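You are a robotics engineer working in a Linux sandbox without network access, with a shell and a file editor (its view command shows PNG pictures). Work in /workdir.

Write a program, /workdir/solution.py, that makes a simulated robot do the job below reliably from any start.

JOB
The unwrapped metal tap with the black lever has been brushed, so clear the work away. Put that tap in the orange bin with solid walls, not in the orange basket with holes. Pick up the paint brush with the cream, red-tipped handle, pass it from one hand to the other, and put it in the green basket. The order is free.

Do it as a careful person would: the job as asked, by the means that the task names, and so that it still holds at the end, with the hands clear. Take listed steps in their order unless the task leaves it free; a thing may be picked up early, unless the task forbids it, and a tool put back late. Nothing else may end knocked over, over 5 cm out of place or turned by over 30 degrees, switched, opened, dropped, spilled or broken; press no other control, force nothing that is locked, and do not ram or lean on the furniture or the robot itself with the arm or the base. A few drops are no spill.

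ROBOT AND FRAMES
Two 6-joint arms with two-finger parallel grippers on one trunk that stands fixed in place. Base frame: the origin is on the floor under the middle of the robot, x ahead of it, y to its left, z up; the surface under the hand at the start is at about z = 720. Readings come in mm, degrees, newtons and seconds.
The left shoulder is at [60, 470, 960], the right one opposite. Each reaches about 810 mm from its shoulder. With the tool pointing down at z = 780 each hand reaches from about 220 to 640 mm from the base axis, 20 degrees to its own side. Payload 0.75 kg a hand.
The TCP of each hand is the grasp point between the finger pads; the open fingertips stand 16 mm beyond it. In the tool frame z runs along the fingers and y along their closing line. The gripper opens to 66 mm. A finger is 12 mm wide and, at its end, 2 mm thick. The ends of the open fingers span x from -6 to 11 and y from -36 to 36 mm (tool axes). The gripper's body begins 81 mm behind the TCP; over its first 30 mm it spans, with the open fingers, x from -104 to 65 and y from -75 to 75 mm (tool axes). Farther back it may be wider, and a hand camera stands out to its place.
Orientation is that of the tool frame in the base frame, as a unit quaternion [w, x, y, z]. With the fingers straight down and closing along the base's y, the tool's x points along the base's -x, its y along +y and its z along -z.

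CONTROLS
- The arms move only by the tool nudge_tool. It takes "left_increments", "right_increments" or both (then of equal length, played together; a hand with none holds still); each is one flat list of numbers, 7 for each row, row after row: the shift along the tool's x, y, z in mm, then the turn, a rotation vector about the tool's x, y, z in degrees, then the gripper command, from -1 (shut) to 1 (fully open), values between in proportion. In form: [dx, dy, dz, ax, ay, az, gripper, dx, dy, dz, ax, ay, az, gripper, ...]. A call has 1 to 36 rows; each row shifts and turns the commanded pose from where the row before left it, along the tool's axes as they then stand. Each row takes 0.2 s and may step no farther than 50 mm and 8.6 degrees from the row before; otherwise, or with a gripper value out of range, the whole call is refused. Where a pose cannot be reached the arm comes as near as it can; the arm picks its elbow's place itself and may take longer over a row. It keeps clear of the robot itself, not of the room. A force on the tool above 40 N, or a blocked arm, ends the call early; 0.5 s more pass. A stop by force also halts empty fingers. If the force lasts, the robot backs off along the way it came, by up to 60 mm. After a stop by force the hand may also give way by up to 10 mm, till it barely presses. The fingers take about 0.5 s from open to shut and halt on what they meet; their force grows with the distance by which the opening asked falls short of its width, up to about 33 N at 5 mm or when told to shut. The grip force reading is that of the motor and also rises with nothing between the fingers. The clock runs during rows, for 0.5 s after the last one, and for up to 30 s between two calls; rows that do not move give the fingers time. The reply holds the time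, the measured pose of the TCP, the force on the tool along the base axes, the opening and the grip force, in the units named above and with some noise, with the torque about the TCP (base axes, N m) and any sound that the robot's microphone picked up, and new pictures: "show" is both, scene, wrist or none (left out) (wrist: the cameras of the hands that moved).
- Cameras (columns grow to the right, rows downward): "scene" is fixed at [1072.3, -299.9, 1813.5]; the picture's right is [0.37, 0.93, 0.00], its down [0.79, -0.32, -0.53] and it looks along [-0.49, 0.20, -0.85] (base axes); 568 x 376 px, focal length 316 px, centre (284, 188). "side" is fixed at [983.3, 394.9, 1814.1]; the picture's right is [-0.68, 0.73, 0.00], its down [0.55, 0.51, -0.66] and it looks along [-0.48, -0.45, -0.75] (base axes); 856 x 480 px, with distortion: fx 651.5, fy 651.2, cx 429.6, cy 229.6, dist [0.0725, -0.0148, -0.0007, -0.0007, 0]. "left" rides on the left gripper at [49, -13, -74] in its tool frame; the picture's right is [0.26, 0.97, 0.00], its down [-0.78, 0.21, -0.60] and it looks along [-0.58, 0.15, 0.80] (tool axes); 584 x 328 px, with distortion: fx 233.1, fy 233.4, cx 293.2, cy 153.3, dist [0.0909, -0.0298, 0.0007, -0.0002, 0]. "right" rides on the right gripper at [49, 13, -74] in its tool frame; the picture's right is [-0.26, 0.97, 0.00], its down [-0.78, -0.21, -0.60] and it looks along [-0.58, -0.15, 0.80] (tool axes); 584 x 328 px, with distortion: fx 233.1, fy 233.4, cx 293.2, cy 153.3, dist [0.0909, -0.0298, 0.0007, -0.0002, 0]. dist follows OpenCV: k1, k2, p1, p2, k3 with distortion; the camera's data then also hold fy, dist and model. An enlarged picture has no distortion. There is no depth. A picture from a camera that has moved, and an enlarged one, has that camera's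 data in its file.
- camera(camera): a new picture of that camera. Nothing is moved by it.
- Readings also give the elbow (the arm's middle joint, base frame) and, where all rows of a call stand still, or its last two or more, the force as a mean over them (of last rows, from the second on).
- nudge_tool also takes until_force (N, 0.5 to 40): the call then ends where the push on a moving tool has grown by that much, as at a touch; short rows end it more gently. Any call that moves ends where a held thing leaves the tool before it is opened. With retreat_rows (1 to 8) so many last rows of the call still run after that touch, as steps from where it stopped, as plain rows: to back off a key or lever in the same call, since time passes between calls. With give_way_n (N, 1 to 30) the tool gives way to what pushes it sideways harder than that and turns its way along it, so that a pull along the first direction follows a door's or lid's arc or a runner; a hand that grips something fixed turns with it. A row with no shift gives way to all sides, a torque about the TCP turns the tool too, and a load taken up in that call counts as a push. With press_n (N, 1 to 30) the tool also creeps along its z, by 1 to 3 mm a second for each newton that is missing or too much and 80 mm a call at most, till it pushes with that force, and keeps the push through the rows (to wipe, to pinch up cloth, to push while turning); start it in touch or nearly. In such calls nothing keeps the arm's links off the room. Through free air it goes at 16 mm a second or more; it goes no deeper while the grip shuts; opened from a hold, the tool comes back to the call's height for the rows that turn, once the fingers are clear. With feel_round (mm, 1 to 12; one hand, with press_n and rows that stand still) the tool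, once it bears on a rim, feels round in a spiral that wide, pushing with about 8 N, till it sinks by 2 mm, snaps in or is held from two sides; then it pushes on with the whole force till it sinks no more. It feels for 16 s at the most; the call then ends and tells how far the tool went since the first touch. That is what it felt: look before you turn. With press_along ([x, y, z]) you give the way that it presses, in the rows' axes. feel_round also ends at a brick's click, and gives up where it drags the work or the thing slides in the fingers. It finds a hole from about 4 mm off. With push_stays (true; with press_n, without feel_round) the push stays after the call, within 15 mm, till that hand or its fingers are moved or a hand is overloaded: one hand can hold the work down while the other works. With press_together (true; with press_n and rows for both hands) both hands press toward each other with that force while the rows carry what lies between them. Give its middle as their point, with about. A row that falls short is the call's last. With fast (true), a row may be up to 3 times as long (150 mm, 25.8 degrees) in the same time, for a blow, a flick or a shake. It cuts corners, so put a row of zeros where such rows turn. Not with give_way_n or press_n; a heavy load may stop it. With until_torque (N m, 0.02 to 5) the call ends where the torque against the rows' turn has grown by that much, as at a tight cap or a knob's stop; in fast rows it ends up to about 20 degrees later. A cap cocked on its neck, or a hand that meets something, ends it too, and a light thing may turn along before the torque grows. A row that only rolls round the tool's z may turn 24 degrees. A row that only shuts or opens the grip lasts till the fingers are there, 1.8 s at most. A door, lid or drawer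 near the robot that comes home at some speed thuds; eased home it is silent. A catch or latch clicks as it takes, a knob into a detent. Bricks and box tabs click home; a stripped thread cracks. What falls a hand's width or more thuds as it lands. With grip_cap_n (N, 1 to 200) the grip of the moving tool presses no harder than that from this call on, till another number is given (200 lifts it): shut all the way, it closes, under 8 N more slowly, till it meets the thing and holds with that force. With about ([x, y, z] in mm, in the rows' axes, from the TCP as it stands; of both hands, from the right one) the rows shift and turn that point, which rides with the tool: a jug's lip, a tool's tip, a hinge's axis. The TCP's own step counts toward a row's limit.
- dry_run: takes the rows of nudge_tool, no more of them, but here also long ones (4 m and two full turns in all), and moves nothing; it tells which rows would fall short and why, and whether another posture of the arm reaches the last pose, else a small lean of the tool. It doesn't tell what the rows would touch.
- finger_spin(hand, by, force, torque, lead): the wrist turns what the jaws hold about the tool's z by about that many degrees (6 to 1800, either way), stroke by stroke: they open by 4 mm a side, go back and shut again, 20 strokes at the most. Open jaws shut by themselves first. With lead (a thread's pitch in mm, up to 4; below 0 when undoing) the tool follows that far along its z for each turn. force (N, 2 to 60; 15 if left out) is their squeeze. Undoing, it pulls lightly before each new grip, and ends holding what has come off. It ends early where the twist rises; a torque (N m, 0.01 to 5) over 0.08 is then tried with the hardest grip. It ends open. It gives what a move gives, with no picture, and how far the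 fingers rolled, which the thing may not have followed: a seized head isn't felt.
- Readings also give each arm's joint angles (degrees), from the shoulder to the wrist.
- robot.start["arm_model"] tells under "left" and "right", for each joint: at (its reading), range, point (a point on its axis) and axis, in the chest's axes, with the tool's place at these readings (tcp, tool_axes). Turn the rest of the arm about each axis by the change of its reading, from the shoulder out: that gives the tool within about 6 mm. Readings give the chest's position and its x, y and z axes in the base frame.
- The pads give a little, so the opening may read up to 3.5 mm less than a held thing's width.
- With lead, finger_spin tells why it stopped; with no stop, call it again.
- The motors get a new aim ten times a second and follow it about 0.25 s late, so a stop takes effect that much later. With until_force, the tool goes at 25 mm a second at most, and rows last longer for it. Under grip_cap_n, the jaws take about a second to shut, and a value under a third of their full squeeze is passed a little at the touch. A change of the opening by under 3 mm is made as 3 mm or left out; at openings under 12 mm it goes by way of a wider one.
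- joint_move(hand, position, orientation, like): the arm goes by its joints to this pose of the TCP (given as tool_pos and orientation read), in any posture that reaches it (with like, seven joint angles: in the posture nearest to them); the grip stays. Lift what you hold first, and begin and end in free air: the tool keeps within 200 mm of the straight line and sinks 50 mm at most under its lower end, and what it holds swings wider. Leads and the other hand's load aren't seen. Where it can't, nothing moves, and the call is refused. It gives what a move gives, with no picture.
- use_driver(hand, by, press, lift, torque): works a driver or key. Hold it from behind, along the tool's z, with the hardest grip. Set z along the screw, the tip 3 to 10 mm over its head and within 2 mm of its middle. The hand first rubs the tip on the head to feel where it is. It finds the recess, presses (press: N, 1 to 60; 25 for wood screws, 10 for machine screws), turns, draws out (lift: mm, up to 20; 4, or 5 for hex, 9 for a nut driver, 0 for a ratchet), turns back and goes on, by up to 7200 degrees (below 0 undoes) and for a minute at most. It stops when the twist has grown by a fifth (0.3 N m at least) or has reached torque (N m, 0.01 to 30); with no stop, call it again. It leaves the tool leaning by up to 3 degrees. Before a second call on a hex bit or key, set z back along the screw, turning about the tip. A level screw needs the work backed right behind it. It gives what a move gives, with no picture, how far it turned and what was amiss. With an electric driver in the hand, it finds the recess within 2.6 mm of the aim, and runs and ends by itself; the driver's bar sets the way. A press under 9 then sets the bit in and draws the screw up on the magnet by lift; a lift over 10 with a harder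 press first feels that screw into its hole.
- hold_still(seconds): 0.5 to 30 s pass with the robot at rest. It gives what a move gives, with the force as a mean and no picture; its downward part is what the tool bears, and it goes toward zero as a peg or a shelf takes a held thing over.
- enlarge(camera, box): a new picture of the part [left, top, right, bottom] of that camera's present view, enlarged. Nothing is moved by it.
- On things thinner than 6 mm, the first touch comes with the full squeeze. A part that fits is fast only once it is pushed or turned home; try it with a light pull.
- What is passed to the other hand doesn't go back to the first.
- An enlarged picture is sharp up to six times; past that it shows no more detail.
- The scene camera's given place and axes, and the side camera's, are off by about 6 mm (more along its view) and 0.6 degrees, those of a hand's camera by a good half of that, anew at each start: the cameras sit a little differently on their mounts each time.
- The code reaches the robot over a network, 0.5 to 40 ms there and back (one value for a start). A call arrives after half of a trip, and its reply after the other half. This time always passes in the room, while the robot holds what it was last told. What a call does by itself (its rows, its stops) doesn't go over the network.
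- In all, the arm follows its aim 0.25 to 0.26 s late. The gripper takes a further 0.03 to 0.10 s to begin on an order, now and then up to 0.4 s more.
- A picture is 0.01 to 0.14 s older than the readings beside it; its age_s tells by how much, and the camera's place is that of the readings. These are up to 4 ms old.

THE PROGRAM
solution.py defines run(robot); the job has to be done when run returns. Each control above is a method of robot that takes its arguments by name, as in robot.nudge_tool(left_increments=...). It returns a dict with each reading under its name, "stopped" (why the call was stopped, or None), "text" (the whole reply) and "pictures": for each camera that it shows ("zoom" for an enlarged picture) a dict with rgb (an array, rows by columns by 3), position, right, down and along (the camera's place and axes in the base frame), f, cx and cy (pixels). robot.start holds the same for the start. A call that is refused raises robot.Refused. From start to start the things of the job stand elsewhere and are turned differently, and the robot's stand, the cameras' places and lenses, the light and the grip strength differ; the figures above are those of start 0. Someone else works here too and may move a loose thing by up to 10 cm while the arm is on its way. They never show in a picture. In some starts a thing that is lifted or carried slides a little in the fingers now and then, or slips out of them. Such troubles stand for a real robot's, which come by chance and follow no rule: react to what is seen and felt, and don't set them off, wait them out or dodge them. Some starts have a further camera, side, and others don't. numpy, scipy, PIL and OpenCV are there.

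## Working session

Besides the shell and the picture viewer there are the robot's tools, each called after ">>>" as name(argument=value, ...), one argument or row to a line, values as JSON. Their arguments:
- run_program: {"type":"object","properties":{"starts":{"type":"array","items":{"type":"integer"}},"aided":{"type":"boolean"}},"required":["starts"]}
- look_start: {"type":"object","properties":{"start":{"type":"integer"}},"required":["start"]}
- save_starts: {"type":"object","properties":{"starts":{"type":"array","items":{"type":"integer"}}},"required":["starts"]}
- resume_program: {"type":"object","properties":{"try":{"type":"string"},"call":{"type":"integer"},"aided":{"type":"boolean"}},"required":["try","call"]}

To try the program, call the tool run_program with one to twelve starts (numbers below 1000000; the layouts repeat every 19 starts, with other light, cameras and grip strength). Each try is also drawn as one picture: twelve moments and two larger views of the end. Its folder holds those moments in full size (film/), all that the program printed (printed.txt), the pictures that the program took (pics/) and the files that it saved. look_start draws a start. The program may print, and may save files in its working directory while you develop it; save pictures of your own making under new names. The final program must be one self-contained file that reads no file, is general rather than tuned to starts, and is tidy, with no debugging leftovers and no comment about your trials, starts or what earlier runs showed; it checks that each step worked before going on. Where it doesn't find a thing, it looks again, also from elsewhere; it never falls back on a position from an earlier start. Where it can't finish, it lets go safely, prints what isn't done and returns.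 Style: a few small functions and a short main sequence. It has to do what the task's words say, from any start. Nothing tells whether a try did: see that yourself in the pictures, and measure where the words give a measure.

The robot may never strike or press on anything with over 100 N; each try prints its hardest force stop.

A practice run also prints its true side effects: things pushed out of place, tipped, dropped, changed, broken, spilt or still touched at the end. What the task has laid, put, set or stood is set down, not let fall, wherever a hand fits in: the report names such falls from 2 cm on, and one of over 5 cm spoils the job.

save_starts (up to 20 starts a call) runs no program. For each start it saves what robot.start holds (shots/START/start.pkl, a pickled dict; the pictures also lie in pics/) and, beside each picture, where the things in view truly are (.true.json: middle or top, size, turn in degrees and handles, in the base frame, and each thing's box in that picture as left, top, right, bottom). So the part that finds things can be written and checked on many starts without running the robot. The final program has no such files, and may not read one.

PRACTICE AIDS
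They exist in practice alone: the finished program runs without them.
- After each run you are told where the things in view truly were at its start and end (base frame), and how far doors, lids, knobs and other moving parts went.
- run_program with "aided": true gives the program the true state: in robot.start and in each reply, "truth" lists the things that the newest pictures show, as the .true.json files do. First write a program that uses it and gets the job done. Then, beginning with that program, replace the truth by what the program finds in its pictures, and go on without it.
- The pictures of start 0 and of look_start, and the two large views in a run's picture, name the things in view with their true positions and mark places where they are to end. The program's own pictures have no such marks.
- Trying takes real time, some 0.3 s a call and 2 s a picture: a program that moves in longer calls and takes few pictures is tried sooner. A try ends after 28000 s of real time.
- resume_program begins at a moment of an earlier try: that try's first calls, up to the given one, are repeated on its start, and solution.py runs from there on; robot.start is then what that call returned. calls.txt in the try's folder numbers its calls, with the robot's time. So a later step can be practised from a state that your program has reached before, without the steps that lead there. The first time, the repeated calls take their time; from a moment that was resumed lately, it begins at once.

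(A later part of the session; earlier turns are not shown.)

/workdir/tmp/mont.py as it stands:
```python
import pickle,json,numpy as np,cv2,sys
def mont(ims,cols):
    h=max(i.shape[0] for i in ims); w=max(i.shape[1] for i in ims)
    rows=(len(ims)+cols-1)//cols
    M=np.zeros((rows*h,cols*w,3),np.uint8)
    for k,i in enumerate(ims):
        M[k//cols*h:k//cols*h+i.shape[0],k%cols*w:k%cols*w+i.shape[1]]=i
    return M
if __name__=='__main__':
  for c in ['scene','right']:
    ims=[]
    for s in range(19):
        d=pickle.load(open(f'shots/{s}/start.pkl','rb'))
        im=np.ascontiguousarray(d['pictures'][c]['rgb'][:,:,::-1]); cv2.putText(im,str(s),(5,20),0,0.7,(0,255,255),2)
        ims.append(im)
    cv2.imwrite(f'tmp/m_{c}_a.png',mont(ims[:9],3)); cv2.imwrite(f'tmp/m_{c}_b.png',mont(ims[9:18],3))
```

View /workdir/tmp/m_scene_a.png

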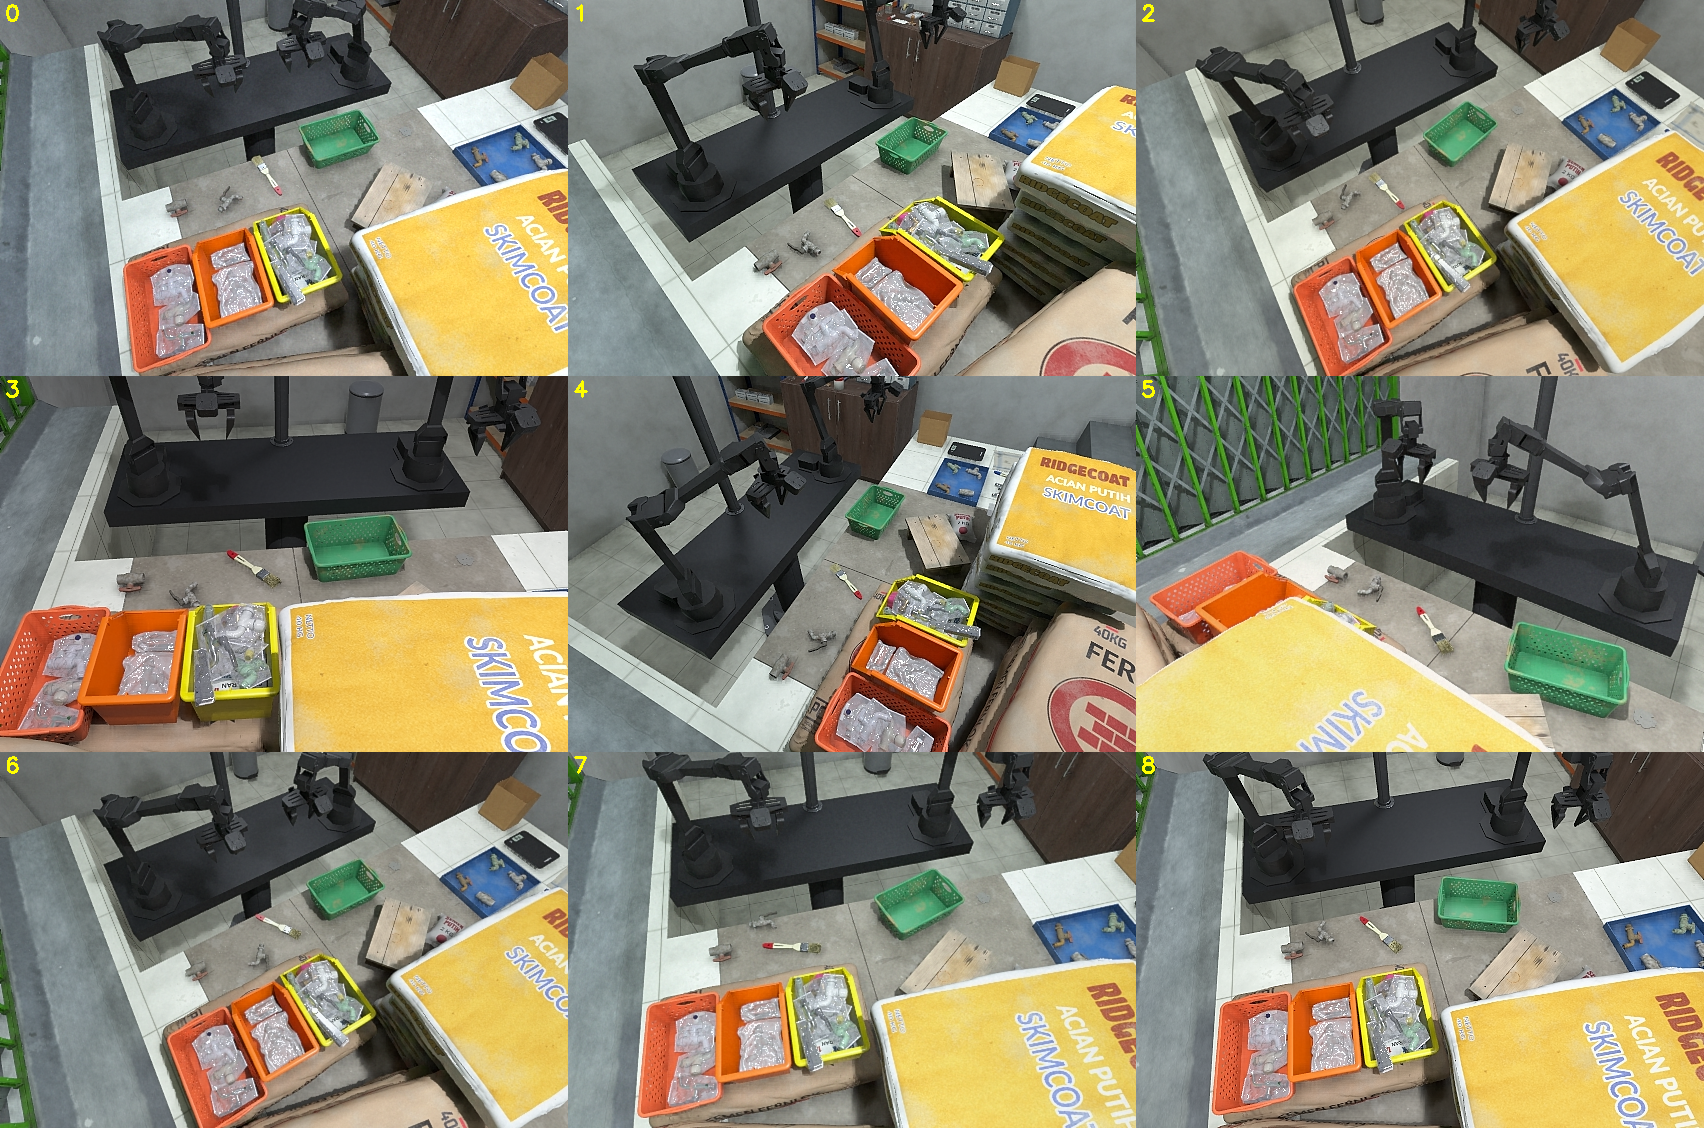

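View /workdir/tmp/m_scene_b.png

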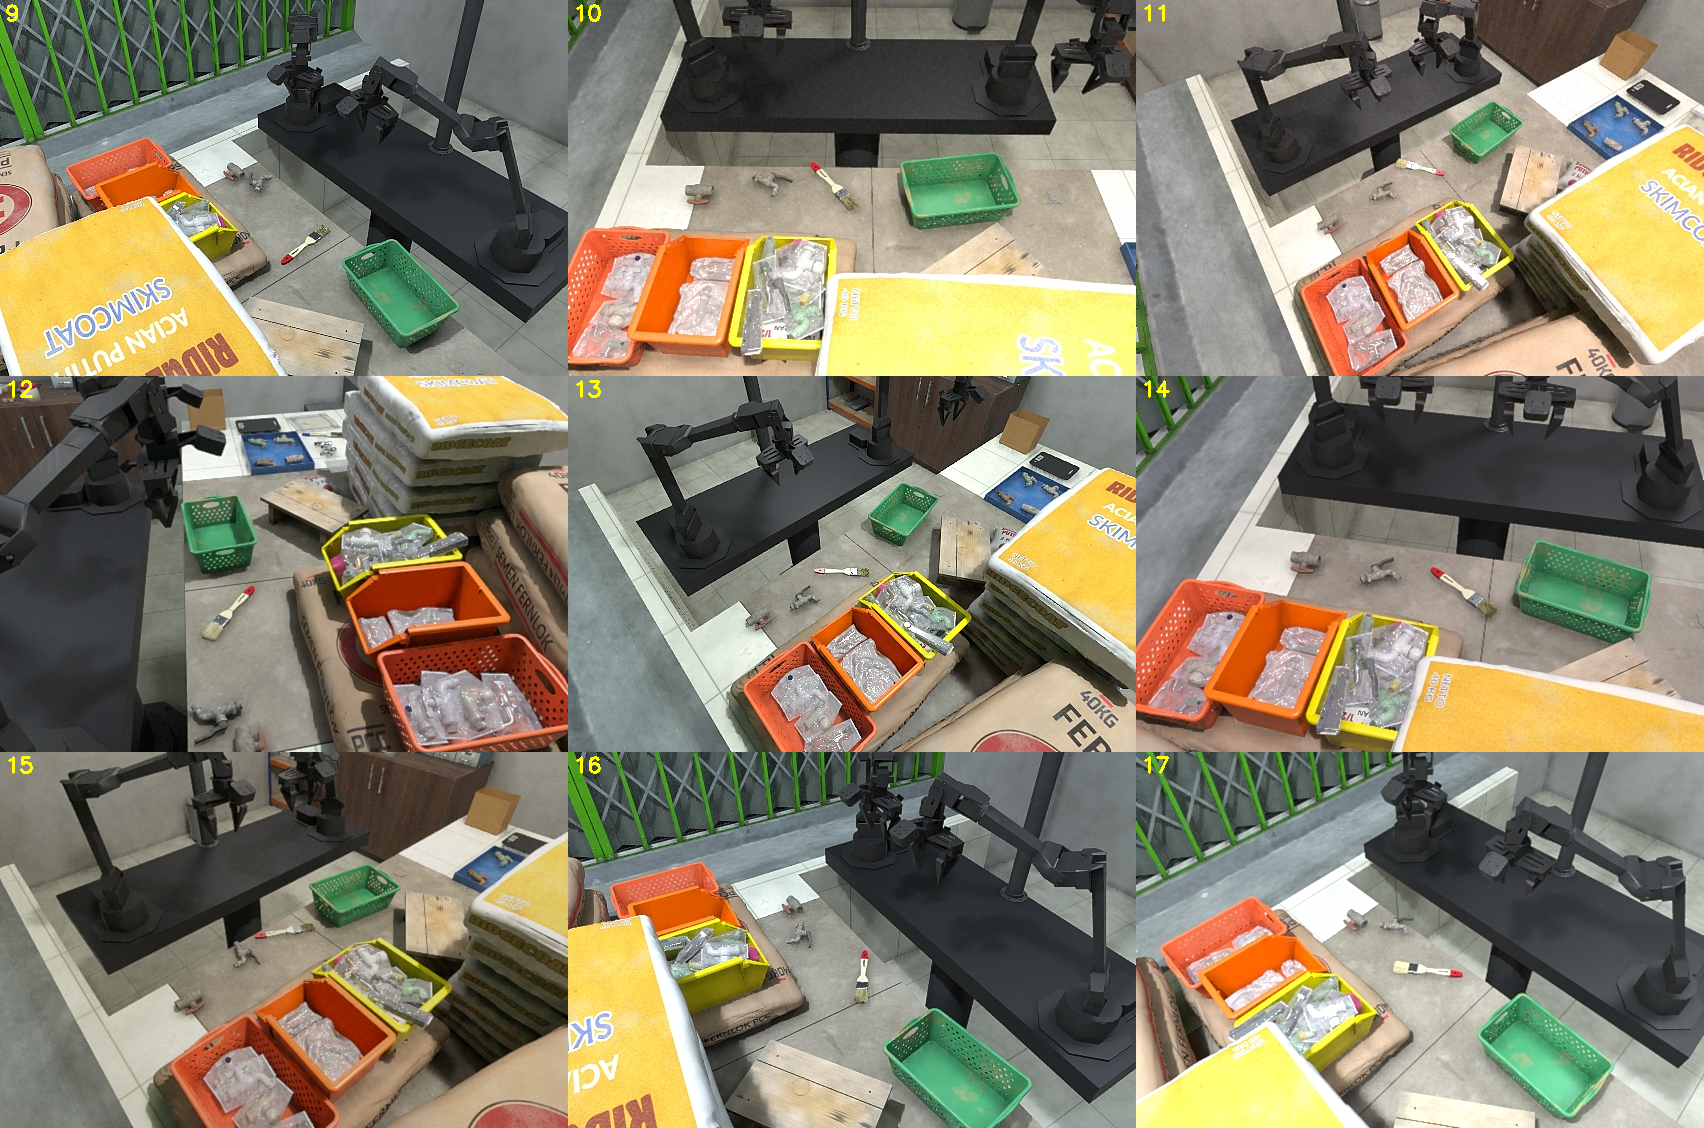

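```bash
cd /workdir; cat > solution.py <<'E'
import numpy as np, pickle
def proj(p,X):
    d=np.array(X)-p['position']
    return p['cx']+p['f']*d@p['right']/(d@p['along']), p['cy']+p['f']*d@p['down']/(d@p['along']), d@p['along']
def run(robot):
    s=robot.start
    T={t['name']:t for t in s['truth']} if isinstance(s['truth'],list) else None
    print(s['truth'])
    for cam in ['scene','side']:
        p=s['pictures'][cam]
        for X,r in [(T['black-lever tap']['centre'],90),(T['paint brush']['centre'],130),(T['parts bin']['centre'],200),(np.array(s['right_tool_pos'])+[0,0,70],170)]:
            u,v,d=proj(p,X); h=r*p['f']/d
            try:
                o=robot.enlarge(camera=cam,box=[int(u-h),int(v-h),int(u+h),int(v+h)])
                z=o['pictures']['zoom']; print(o['text'],{k:(v if k!='rgb' else v.shape) for k,v in z.items()})
            except Exception as e: print(e)
    o=robot.camera(camera='right'); print(o['text'], o.keys())
    o=robot.enlarge(camera='right',box=[230,40,330,130]);z=o['pictures']['zoom']; print(o['text'],{k:(v if k!='rgb' else v.shape) for k,v in z.items()})
    o=robot.enlarge(camera='right',box=[0,0,584,328]);z=o['pictures']['zoom']; print(o['text'],{k:(v if k!='rgb' else v.shape) for k,v in z.items()})
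    o=robot.dry_run(right_increments=[-500,0,300,0,0,0,1]); print(o)
    o=robot.nudge_tool(right_increments=[-10,-8,25,0,0,0,1]*10,show='wrist'); print(o['text'], o.keys())
    o=robot.enlarge(camera='right',box=[150,0,450,200])
E
```

```text
(no output)
```

>>> run_program(
  starts=[0],
  aided=true,
)

```text
start 0: the program ran to its end; ended at 3 s after 14 calls; force stops 0; side effects: none; picture: runs/002_start0/film.png
truly, at the start (base frame, mm): black-lever tap middle [446.0, -266.0, 733.0], turned 125.0 degrees; parts bin middle [773.0, -335.0, 887.0], turned -93.0 degrees; paint brush middle [377.0, -82.0, 726.0], turned -171.0 degrees; plastic basket middle [348.0, 247.0, 769.0], turned 179.0 degrees; black-lever tap handle middle [401.0, -276.0, 729.0], turned to 0.0 degrees (shut 0.0, open 90.0)
truly, at the end (base frame, mm): black-lever tap middle [446.0, -266.0, 733.0], turned 125.0 degrees; parts bin middle [773.0, -335.0, 887.0], turned -93.0 degrees; paint brush middle [377.0, -82.0, 726.0], turned -171.0 degrees; plastic basket middle [348.0, 247.0, 769.0], turned 179.0 degrees; black-lever tap handle middle [401.0, -276.0, 729.0], turned to 0.0 degrees (shut 0.0, open 90.0); ball valve middle [388.0, -460.0, 738.0], turned -90.0 degrees; ball valve handle middle [418.0, -460.0, 730.0], turned to 0.0 degrees (shut 0.0, open 90.0); hinge leaf middle [681.0, -314.0, 831.0], turned to -0.0 degrees (shut 0.0, open 175.0); soap dish middle [674.0, -131.0, 863.0], turned -88.0 degrees; butt hinge middle [697.0, -315.0, 845.0], turned -94.0 degrees; small bag of hinges middle [696.0, -325.0, 837.0]; butt hinge middle [700.0, -315.0, 838.0], turned -93.0 degrees; butt hinge middle [705.0, -315.0, 831.0], turned -93.0 degrees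; sleeved lime-handled tap middle [709.0, -201.0, 888.0], turned 177.0 degrees; tap flange middle [695.0, -366.0, 826.0], turned -90.0 degrees; sleeved brass tap middle [706.0, -131.0, 897.0], turned 84.0 degrees
truly, parts that move: black-lever tap handle turns from 0 (shut) to 90 (open) degrees: 0 at the start, 0 to 0 on the way, 0 at the end; ball valve handle turns from 0 (shut) to 90 (open) degrees: 0 at the start, 0 to 0 on the way, 0 at the end; hinge leaf turns from 0 (shut) to 175 (open) degrees: -0 at the start, -0 to -0 on the way, -0 at the end
[ 0.5726, -0.1592, -0.8043]), 'f': 241.1, 'cx': 292.9, 'cy': 153.7, 'age_s': 0.049, 'rgb': (327, 584, 3)}
{'stopped': None, 'text': 'right hand would fall short: row 1 (row 1: the arm is stretched; short by 309.0 mm and 0.0 degrees; no clear posture reaches the last pose from here)', 'right hand would fall short': 'row 1 (row 1: the arm is stretched; short by 309.0 mm and 0.0 degrees; no clear posture reaches the last pose from here)', 'truth': [{'name': 'black-lever tap', 'centre': [446.0, -266.0, 733.0], 'size': [101.0, 63.0, 30.0], 'yaw': 125.0, 'tilt': 6, 'foot_top_z': [713.0, 754.0]}, {'name': 'parts bin', 'centre': [773.0, -335.0, 887.0], 'size': [182.0, 268.0, 138.0], 'yaw': -93.0, 'tilt': 0, 'foot_top_z': [818.0, 956.0]}, {'name': 'paint brush', 'centre': [377.0, -82.0, 726.0], 'size': [216.0, 40.0, 12.0], 'yaw': -171.0, 'tilt': 0, 'foot_top_z': [719.0, 733.0]}, {'name': 'plastic basket', 'centre': [348.0, 247.0, 769.0], 'size': [196.0, 295.0, 99.0], 'yaw': 179.0, 'tilt': 0, 'foot_top_z': [720.0, 819.0]}, {'name': 'black-lever tap handle', 'centre': [401.0, -276.0, 729.0], 'handles': [[413.0, -291.0, 731.0]], 'moves': 'turns', 'axis': [0.82, 0.57, 0.07], 'pivot': [413.0, -291.0, 731.0], 'now': 0.0, 'shut_open':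 [0.0, 90.0]}], 'pictures': {}}
time_s: 3.1
left_tool_pos: [280.9, 75.6, 1139.7]
left_orientation: [-0.003, 0.0, 1.0, 0.006]
left_wrist_force: [6.5, -12.4, 11.0]
left_wrist_torque: [0.42, 0.16, 0.08]
left_finger_gap: 66.0
left_grip_force: 0.0
left_joint angles: [60.7, 26.9, 0.0, 35.5, 0.0, 118.4, 60.7]
left_elbow: [151.9, 305.0, 1200.1]
right_tool_pos: [401.0, -266.8, 900.1]
right_orientation: [0.003, -0.001, 1.0, 0.0]
right_wrist_force: [1.3, 1.8, 5.4]
right_wrist_torque: [-0.15, 0.28, -0.02]
right_finger_gap: 66.0
right_grip_force: 0.0
right_joint angles: [30.9, 13.8, 0.0, 103.4, -0.2, 62.5, 30.8]
right_elbow: [170.9, -404.2, 1237.1]
right joints allow a turn about the tool's z of: [140.0, -200.0]
chest position: [0.1, 0.1, 960.0]
chest axes: [[1.0, 0.0, 0.0], [0.0, 1.0, 0.0], [0.0, 0.0, 1.0]] dict_keys(['stopped', 'text', 'time_s', 'left_tool_pos', 'left_orientation', 'left_wrist_force', 'left_wrist_torque', 'left_finger_gap', 'left_grip_force', 'left_joint angles', 'left_elbow', 'right_tool_pos', 'right_orientation', 'right_wrist_force', 'right_wrist_torque', 'right_finger_gap', 'right_grip_force', 'right_joint angles', 'right_elbow', "right joints allow a turn about the tool's z of", 'chest position', 'chest axes', 'truth', 'pictures'])
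```

```bash
cd /workdir; ls -R runs/002_start0; cat runs/002_start0/calls.txt; cut -c1-600 runs/002_start0/printed.txt | head -30; cd runs/002_start0/pics; python3 -c "
import sys; sys.path.insert(0,'/workdir/tmp')
from mont import *
import glob
f=sorted(glob.glob('*zoom*.png')); print(f)
ims=[cv2.imread(x) for x in f]; print([i.shape for i in ims])
cv2.imwrite('/workdir/tmp/a.png',mont([cv2.resize(i,(420,420)) for i in ims[:8]],4))
"
```

```text
runs/002_start0:
calls.txt
film
film.png
pics
printed.txt
solution.py

runs/002_start0/film:
00_0s.png
01_0s.png
02_0s.png
03_0s.png
04_0s.png
05_0s.png
06_3s.png
07_3s.png
08_3s.png
09_3s.png
10_3s.png
11_3s.png

runs/002_start0/pics:
000_left.json
000_left.png
000_right.json
000_right.png
000_scene.json
000_scene.png
000_side.json
000_side.png
001_zoom.json
001_zoom.png
002_zoom.json
002_zoom.png
003_zoom.json
003_zoom.png
004_zoom.json
004_zoom.png
005_zoom.json
005_zoom.png
006_zoom.json
006_zoom.png
007_zoom.json
007_zoom.png
008_right.json
008_right.png
009_zoom.json
009_zoom.png
010_zoom.json
010_zoom.png
012_right.json
012_right.png
013_zoom.json
013_zoom.png
1 0.1 s enlarge
2 0.1 s enlarge
3 0.2 s enlarge
4 0.2 s enlarge
5 0.3 s enlarge
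6 0.3 s enlarge
7 0.4 s enlarge
8 0.5 s camera
9 0.5 s enlarge
10 0.6 s enlarge
11 0.6 s dry_run
12 3.1 s nudge_tool
13 3.2 s enlarge
[{'name': 'black-lever tap', 'centre': [446.0, -266.0, 733.0], 'size': [101.0, 63.0, 30.0], 'yaw': 125.0, 'tilt': 6, 'foot_top_z': [713.0, 754.0]}, {'name': 'parts bin', 'centre': [773.0, -335.0, 887.0], 'size': [182.0, 268.0, 138.0], 'yaw': -93.0, 'tilt': 0, 'foot_top_z': [818.0, 956.0]}, {'name': 'paint brush', 'centre': [377.0, -82.0, 726.0], 'size': [216.0, 40.0, 12.0], 'yaw': -171.0, 'tilt': 0, 'foot_top_z': [719.0, 733.0]}, {'name': 'plastic basket', 'centre': [348.0, 247.0, 769.0], 'size': [196.0, 295.0, 99.0], 'yaw': 179.0, 'tilt': 0, 'foot_top_z': [720.0, 819.0]}, {'name': 'black-leve
8.17 times; it has an f, cx and cy of its own {'position': array([1072.3, -299.9, 1813.5]), 'right': array([0.3728, 0.9279, 0.    ]), 'down': array([ 0.7872, -0.3162, -0.5295]), 'along': array([-0.4913,  0.1974, -0.8483]), 'f': 2579.1, 'cx': 709.0, 'cy': 49.0, 'age_s': 0.048, 'rgb': (376, 568, 3)}
5.97 times; it has an f, cx and cy of its own {'position': array([1072.3, -299.9, 1813.5]), 'right': array([0.3728, 0.9279, 0.    ]), 'down': array([ 0.7872, -0.3162, -0.5295]), 'along': array([-0.4913,  0.1974, -0.8483]), 'f': 1883.2, 'cx': 370.5, 'cy': 250.7, 'age_s': 0.042, 'rgb': (376, 568, 3)}
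2.77 times; it has an f, cx and cy of its own {'position': array([1072.3, -299.9, 1813.5]), 'right': array([0.3728, 0.9279, 0.    ]), 'down': array([ 0.7872, -0.3162, -0.5295]), 'along': array([-0.4913,  0.1974, -0.8483]), 'f': 872.4, 'cx': 420.9, 'cy': -60.8, 'age_s': 0.049, 'rgb': (376, 568, 3)}
3.21 times; it has an f, cx and cy of its own {'position': array([1072.3, -299.9, 1813.5]), 'right': array([0.3728, 0.9279, 0.    ]), 'down': array([ 0.7872, -0.3162, -0.5295]), 'along': array([-0.4913,  0.1974, -0.8483]), 'f': 1014.0, 'cx': 486.5, 'cy': 549.5, 'age_s': 0.022, 'rgb': (376, 568, 3)}
5.64 times; it has an f, cx and cy of its own {'position': array([ 983.3,  394.9, 1814.1]), 'right': array([-0.6812,  0.7321,  0.    ]), 'down': array([ 0.552 ,  0.5136, -0.6569]), 'along': array([-0.4809, -0.4475, -0.754 ]), 'f': 3673.2, 'cx': 746.3, 'cy': 42.6, 'age_s': 0.042, 'rgb': (479, 856, 3)}
3.78 times; it has an f, cx and cy of its own {'position': array([ 983.3,  394.9, 1814.1]), 'right': array([-0.6812,  0.7321,  0.    ]), 'down': array([ 0.552 ,  0.5136, -0.6569]), 'along': array([-0.4809, -0.4475, -0.754 ]), 'f': 2462.5, 'cx': 311.3, 'cy': -9.2, 'age_s': 0.035, 'rgb': (479, 856, 3)}
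2.09 times; it has an f, cx and cy of its own {'position': array([ 983.3,  394.9, 1814.1]), 'right': array([-0.6812,  0.7321,  0.    ]), 'down': array([ 0.552 ,  0.5136, -0.6569]), 'along': array([-0.4809, -0.4475, -0.754 ]), 'f': 1359.3, 'cx': 893.0, 'cy': 98.9, 'age_s': 0.029, 'rgb': (479, 856, 3)}
-50 is not a number from 0 to 480
taken dict_keys(['stopped', 'text', 'taken', 'truth', 'pictures'])
3.72 times; it has an f, cx and cy of its own {'position': array([ 252.9, -171.9, 1215.6]), 'right': array([ 0.2538,  0.9672, -0.0107]), 'down': array([ 0.7796, -0.1981,  0.5941]), 'along': array([ 0.5726, -0.1592, -0.8043]), 'f': 866.9, 'cx': 340.4, 'cy': 413.1, 'age_s': 0.032, 'rgb': (327, 584, 3)}
1.03 times; it has an f, cx and cy of its own {'position': array([ 252.9, -171.9, 1215.6]), 'right': array([ 0.2538,  0.9672, -0.0107]), 'down': array([ 0.7796, -0.1981,  0.5941]), 'along': array([ 0.5726, -0.1592, -0.8043]), 'f': 241.1, 'cx': 292.9, 'cy': 153.7, 'age_s': 0.049, 'rgb': (327, 584, 3)}
{'stopped': None, 'text': 'right hand would fall short: row 1 (row 1: the arm is stretched; short by 309.0 mm and 0.0 degrees; no clear posture reaches the last pose from here)', 'right hand would fall short': 'row 1 (row 1: the arm is stretched; short by 309.0 mm and 0.0 degrees; no clear posture reaches the last pose from here)', 'truth': [{'name': 'black-lever tap', 'centre': [446.0, -266.0, 733.0], 'size': [101.0, 63.0, 30.0], 'yaw': 125.0, 'tilt': 6, 'foot_top_z': [713.0, 754.0]}, {'name': 'parts bin', 'centre': [773.0, -335.0, 887.0], 'size': [182.0, 268.0, 138.0], 'yaw': -93.0, 'tilt': 
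time_s: 3.1
left_tool_pos: [280.9, 75.6, 1139.7]
left_orientation: [-0.003, 0.0, 1.0, 0.006]
left_wrist_force: [6.5, -12.4, 11.0]
left_wrist_torque: [0.42, 0.16, 0.08]
left_finger_gap: 66.0
left_grip_force: 0.0
left_joint angles: [60.7, 26.9, 0.0, 35.5, 0.0, 118.4, 60.7]
left_elbow: [151.9, 305.0, 1200.1]
right_tool_pos: [401.0, -266.8, 900.1]
right_orientation: [0.003, -0.001, 1.0, 0.0]
right_wrist_force: [1.3, 1.8, 5.4]
right_wrist_torque: [-0.15, 0.28, -0.02]
right_finger_gap: 66.0
right_grip_force: 0.0
right_joint angles: [30.9, 13.8, 0.0, 103.4, -0.2, 62.5, 30.8]
right_elbow: [170.9, -404.2, 1237.1]
['001_zoom.png', '002_zoom.png', '003_zoom.png', '004_zoom.png', '005_zoom.png', '006_zoom.png', '007_zoom.png', '009_zoom.png', '010_zoom.png', '013_zoom.png']
[(376, 568, 3), (376, 568, 3), (376, 568, 3), (376, 568, 3), (479, 856, 3), (479, 856, 3), (479, 856, 3), (327, 584, 3), (327, 584, 3), (327, 584, 3)]
```

View /workdir/tmp/a.png

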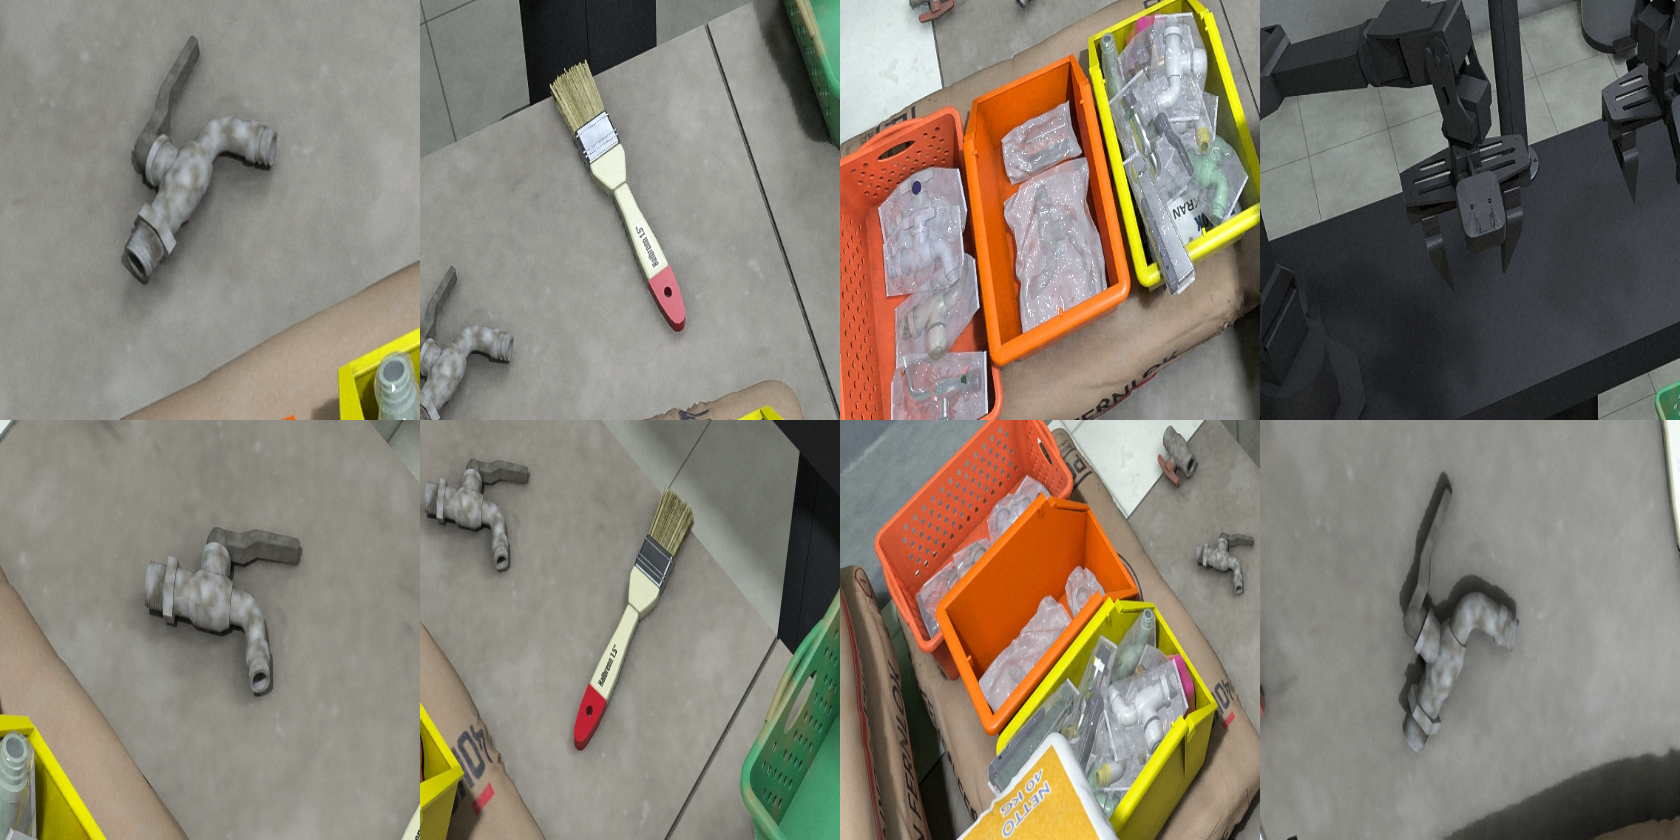

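```bash
cd /workdir/runs/002_start0/pics; python3 -c "
import sys; sys.path.insert(0,'/workdir/tmp')
from mont import *
ims=[cv2.imread(x) for x in ['010_zoom.png','012_right.png','013_zoom.png','004_zoom.png','003_zoom.png']]+[cv2.resize(cv2.imread('007_zoom.png'),(584,327))]
cv2.imwrite('/workdir/tmp/a.png',mont(ims,2))
"
```

```text
(no output)
```

View /workdir/tmp/a.png

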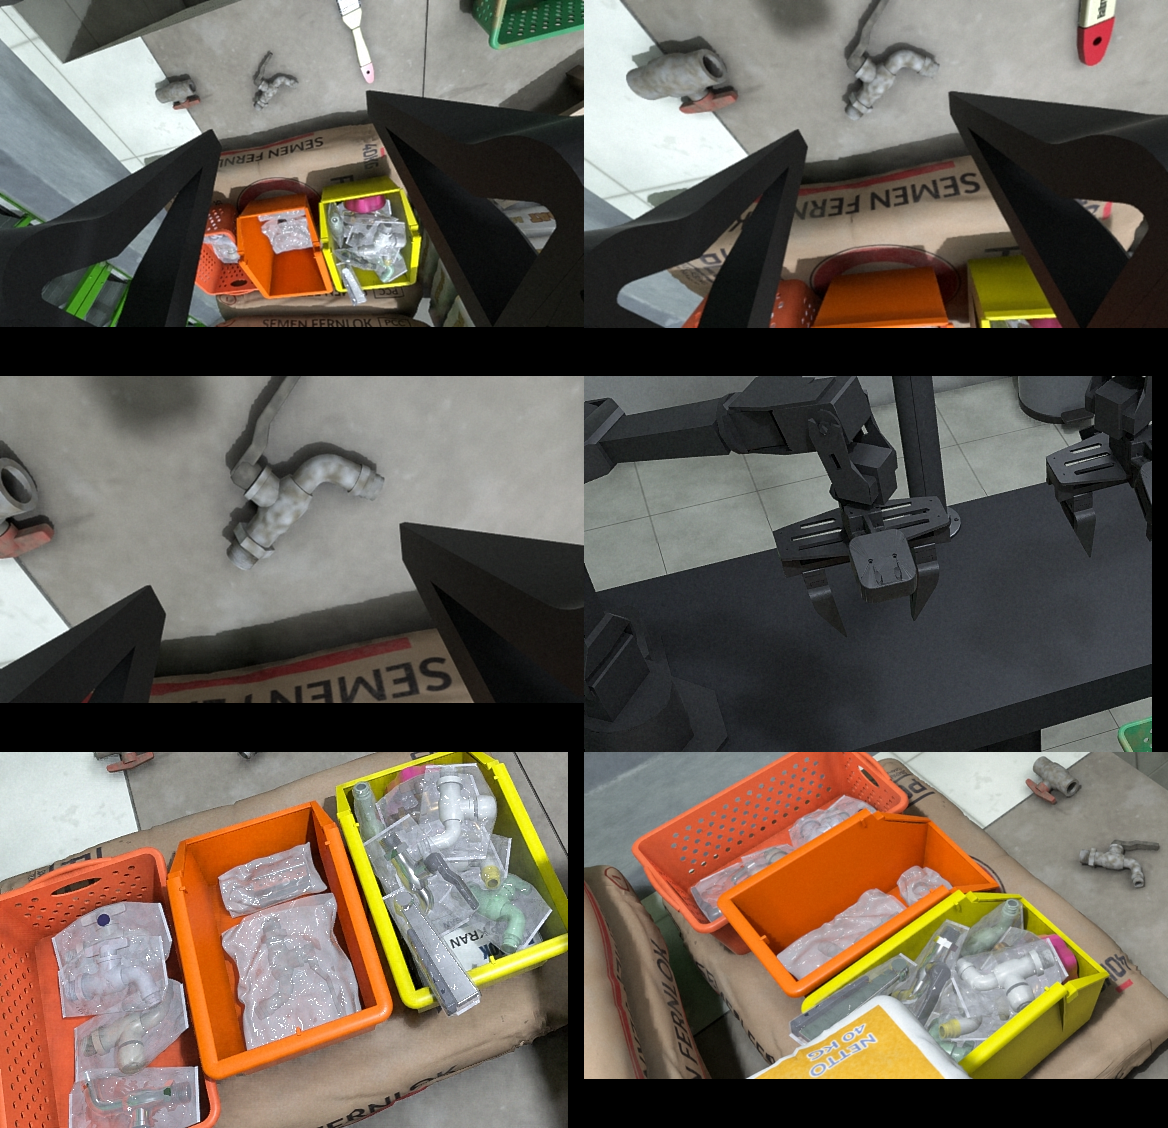

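```bash
cd /workdir; cat > tmp/base.py <<'E'
import numpy as np, pickle
from scipy.spatial.transform import Rotation as Rot
np.set_printoptions(precision=1,suppress=True,linewidth=160)
DOWN=Rot.from_quat([0,1,0,0])
def proj(p,X):
    d=np.array(X)-p['position']
    return p['cx']+p['f']*d@p['right']/(d@p['along']), p['cy']+p['f']*d@p['down']/(d@p['along']), d@p['along']
def zoom(robot,cam,X,r):
    p=robot.start['pictures'][cam]; H,W=p['rgb'].shape[:2]
    u,v,d=proj(p,X); h=r*p['f']/d
    try:
        return robot.enlarge(camera=cam,box=[max(0,int(u-h)),max(0,int(v-h)),min(W,int(u+h)),min(H,int(v+h))])
    except Exception as e: print(e)
class Arm:
    def __init__(s,robot,side):
        s.robot,s.side,s.grip=robot,side,1.0; s.read(robot.start)
    def read(s,o):
        s.o=o; s.p=np.array(o[s.side+'_tool_pos']); s.R=Rot.from_quat(o[s.side+'_orientation'],scalar_first=True)
        s.gap=o[s.side+'_finger_gap']; s.F=np.array(o[s.side+'_wrist_force']); s.q=np.array(o[s.side+'_joint angles'])
    def log(s,tag=''):
        print(tag,s.side,'t',s.o['time_s'],'p',s.p,'rot',(s.R*DOWN.inv()).as_rotvec(degrees=True),'F',s.F,'gap',s.gap,s.o[s.side+'_grip_force'],'q',s.q,s.o['stopped'],s.o.get('sound',''))
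    def shift(s,dp,dR=Rot.identity(),step=30,settle=0,**kw):
        dp=np.array(dp,float)
        n=int(max(1,np.ceil(np.linalg.norm(dp)/step),np.ceil(np.degrees(dR.magnitude())/8)))
        rv=s.R.inv().apply(dR.as_rotvec())/n; R=s.R; rows=[]
        for i in range(n):
            rows+=[*R.inv().apply(dp/n),*np.degrees(rv),s.grip]; R=R*Rot.from_rotvec(rv)
        rows+=[0,0,0,0,0,0,s.grip]*settle
        s.read(s.robot.nudge_tool(**{s.side+'_increments':[float(x) for x in rows]},**kw)); return s.o
    def go(s,p,R,**kw):
        return s.shift(np.array(p)-s.p,R*s.R.inv(),**kw)
def yawed(a): return Rot.from_euler('z',a,degrees=True)*DOWN
E
cat tmp/base.py > solution.py; cat >> solution.py <<'E'
def run(robot):
    A=Arm(robot,'right')
    for xy,yaw in [((350,-200),0),((480,-160),60),((330,-350),-80)]:
        A.go([*xy,850],yawed(yaw)); A.log('high')
        robot.enlarge(camera='right',box=[0,0,584,328])
        A.go([*xy,765],yawed(yaw)); A.log('low')
        A.shift([0,0,0],settle=3); A.log('wait')
        if yaw==0:
            for i in range(14):
                A.shift([0,0,-3]); A.log('step')
        else:
            A.shift([0,0,-45],step=4,until_force=6); A.log('touch'); print(A.o['text'])
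        zoom(robot,'scene',A.p+[0,0,60],140);zoom(robot,'side',A.p+[0,0,60],140)
        for i in range(6):
            A.shift([0,0,3]); A.log('up')
        A.shift([0,0,80]); A.log('up')
    for g in [0.5,0,-0.5,-1]:
        A.grip=g; A.shift([0,0,0]); A.log('grip'); robot.enlarge(camera='right',box=[0,0,584,328])
E
```

```text
(no output)
```

>>> run_program(
  starts=[0],
  aided=true,
)

```text
start 0: the program ran to its end; ended at 54 s after 63 calls; force stops 1, the hardest at 40 N; side effects: none; picture: runs/003_start0/film.png
truly, at the start (base frame, mm): black-lever tap middle [446.0, -266.0, 733.0], turned 125.0 degrees; parts bin middle [773.0, -335.0, 887.0], turned -93.0 degrees; paint brush middle [377.0, -82.0, 726.0], turned -171.0 degrees; plastic basket middle [348.0, 247.0, 769.0], turned 179.0 degrees; black-lever tap handle middle [401.0, -276.0, 729.0], turned to 0.0 degrees (shut 0.0, open 90.0)
truly, at the end (base frame, mm): black-lever tap middle [446.0, -266.0, 733.0], turned 125.0 degrees; parts bin middle [773.0, -335.0, 887.0], turned -93.0 degrees; paint brush middle [377.0, -82.0, 726.0], turned -171.0 degrees; plastic basket middle [348.0, 247.0, 769.0], turned 179.0 degrees; black-lever tap handle middle [401.0, -276.0, 729.0], turned to 0.0 degrees (shut 0.0, open 90.0); ball valve middle [388.0, -460.0, 738.0], turned -90.0 degrees; ball valve handle middle [418.0, -460.0, 730.0], turned to 0.0 degrees (shut 0.0, open 90.0); hinge leaf middle [681.0, -314.0, 831.0], turned to -0.0 degrees (shut 0.0, open 175.0); tap flange middle [695.0, -366.0, 826.0], turned -90.0 degrees; small bag of hinges middle [696.0, -325.0, 837.0]; butt hinge middle [697.0, -315.0, 845.0], turned -94.0 degrees; butt hinge middle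 [700.0, -315.0, 838.0], turned -93.0 degrees; butt hinge middle [705.0, -315.0, 831.0], turned -93.0 degrees; sleeved blue-sticker tap middle [699.0, -510.0, 837.0], turned 91.0 degrees; soap dish middle [674.0, -131.0, 863.0], turned -88.0 degrees; sleeved lime-handled tap middle [709.0, -201.0, 888.0], turned 177.0 degrees
truly, parts that move: black-lever tap handle turns from 0 (shut) to 90 (open) degrees: 0 at the start, 0 to 0 on the way, 0 at the end; ball valve handle turns from 0 (shut) to 90 (open) degrees: 0 at the start, 0 to 0 on the way, 0 at the end; hinge leaf turns from 0 (shut) to 175 (open) degrees: -0 at the start, -0 to -0 on the way, -0 at the end
, 0.0]
left_finger_gap: 66.0
left_grip_force: 0.1
left_joint angles: [60.7, 27.0, 0.0, 36.7, 0.1, 117.6, 60.7]
left_elbow: [151.9, 305.0, 1200.1]
right_tool_pos: [333.0, -350.1, 737.7]
right_orientation: [0.004, 0.645, 0.764, 0.015]
right_wrist_force: [2.8, 2.1, 2.4]
right_wrist_torque: [0.04, 0.12, 0.11]
right_finger_gap: 66.0
right_grip_force: 0.1
right_joint angles: [23.5, 23.2, 0.0, 133.4, 0.8, 21.7, 103.1]
right_elbow: [218.0, -401.0, 1212.1]
right joints allow a turn about the tool's z of: [70.0, -280.0]
chest position: [-0.0, 0.2, 960.0]
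chest axes: [[1.0, 0.0, 0.0001], [0.0, 1.0, -0.0002], [-0.0001, 0.0002, 1.0]]
stops so far: 1, the hardest at 40 N
stopped in row 12 (right hand): the force on the tool changed by as much as was asked; the commanded pose now lies on the row's line, as far along as the tool got
up right t 44.7 p [ 330.7 -351.3  737.4] rot [  1.   -0.5 -80.5] F [ 5.1  2.2 -8.3] gap 66.0 0.1 q [ 23.7  23.1   0.  133.4   0.   22.5 104.2] None 
up right t 45.4 p [ 329.9 -351.8  737.5] rot [  0.5  -0.4 -80.5] F [  6.5   2.6 -11.3] gap 66.0 0.1 q [ 23.7  23.2   0.  133.4   0.   22.8 104.2] None 
up right t 46.2 p [ 329.8 -351.6  740.6] rot [  0.5  -0.4 -80.5] F [  8.1   3.2 -12.8] gap 66.0 0.0 q [ 23.7  22.6   0.  133.4  -0.1  23.4 104.2] None 
up right t 46.9 p [ 329.6 -351.8  743.8] rot [  0.5  -0.4 -80.5] F [  9.1   2.5 -10.9] gap 66.0 0.1 q [ 23.7  21.9   0.  133.5  -0.1  24.1 104.2] None 
up right t 47.7 p [ 329.5 -352.   746.5] rot [  0.4  -0.4 -80.5] F [  7.6   3.1 -12.2] gap 66.0 0.0 q [ 23.7  21.3   0.  133.5  -0.1  24.7 104.2] None 
up right t 48.4 p [ 329.5 -352.1  750.3] rot [  0.4  -0.4 -80.5] F [  7.7   2.8 -12.1] gap 66.0 0.0 q [ 23.7  20.6   0.  133.5  -0.1  25.4 104.2] None 
up right t 49.5 p [ 325.5 -353.4  827.2] rot [  0.   -0.2 -80.5] F [ -1.   -0.8 -11.1] gap 66.0 0.0 q [ 23.8   6.1   0.  132.4  -0.2  41.4 104.4] None 
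grip right t 50.5 p [ 324.8 -352.7  828.5] rot [ -0.4   0.2 -80.5] F [ -1.9   0.2 -10.2] gap 50.0 0.2 q [ 23.8   6.    0.  132.2   0.2  42.1 104.1] None 
grip right t 51.5 p [ 324.9 -352.6  828.6] rot [ -0.2   0.2 -80.5] F [ -2.1  -1.  -10.6] gap 33.0 0.2 q [ 23.8   6.    0.  132.1   0.2  42.1 104.1] None 
grip right t 52.5 p [ 324.9 -352.6  828.6] rot [ -0.2   0.2 -80.5] F [-2.6 -1.2 -8.1] gap 17.0 0.0 q [ 23.8   6.    0.  132.1   0.2  42.1 104.1] None 
grip right t 53.5 p [ 325.  -352.6  828.6] rot [ -0.2   0.2 -80.5] F [-1.3 -0.5 -8. ] gap 0.0 26.0 q [ 23.8   6.    0.  132.1   0.2  42.1 104.1] None
```

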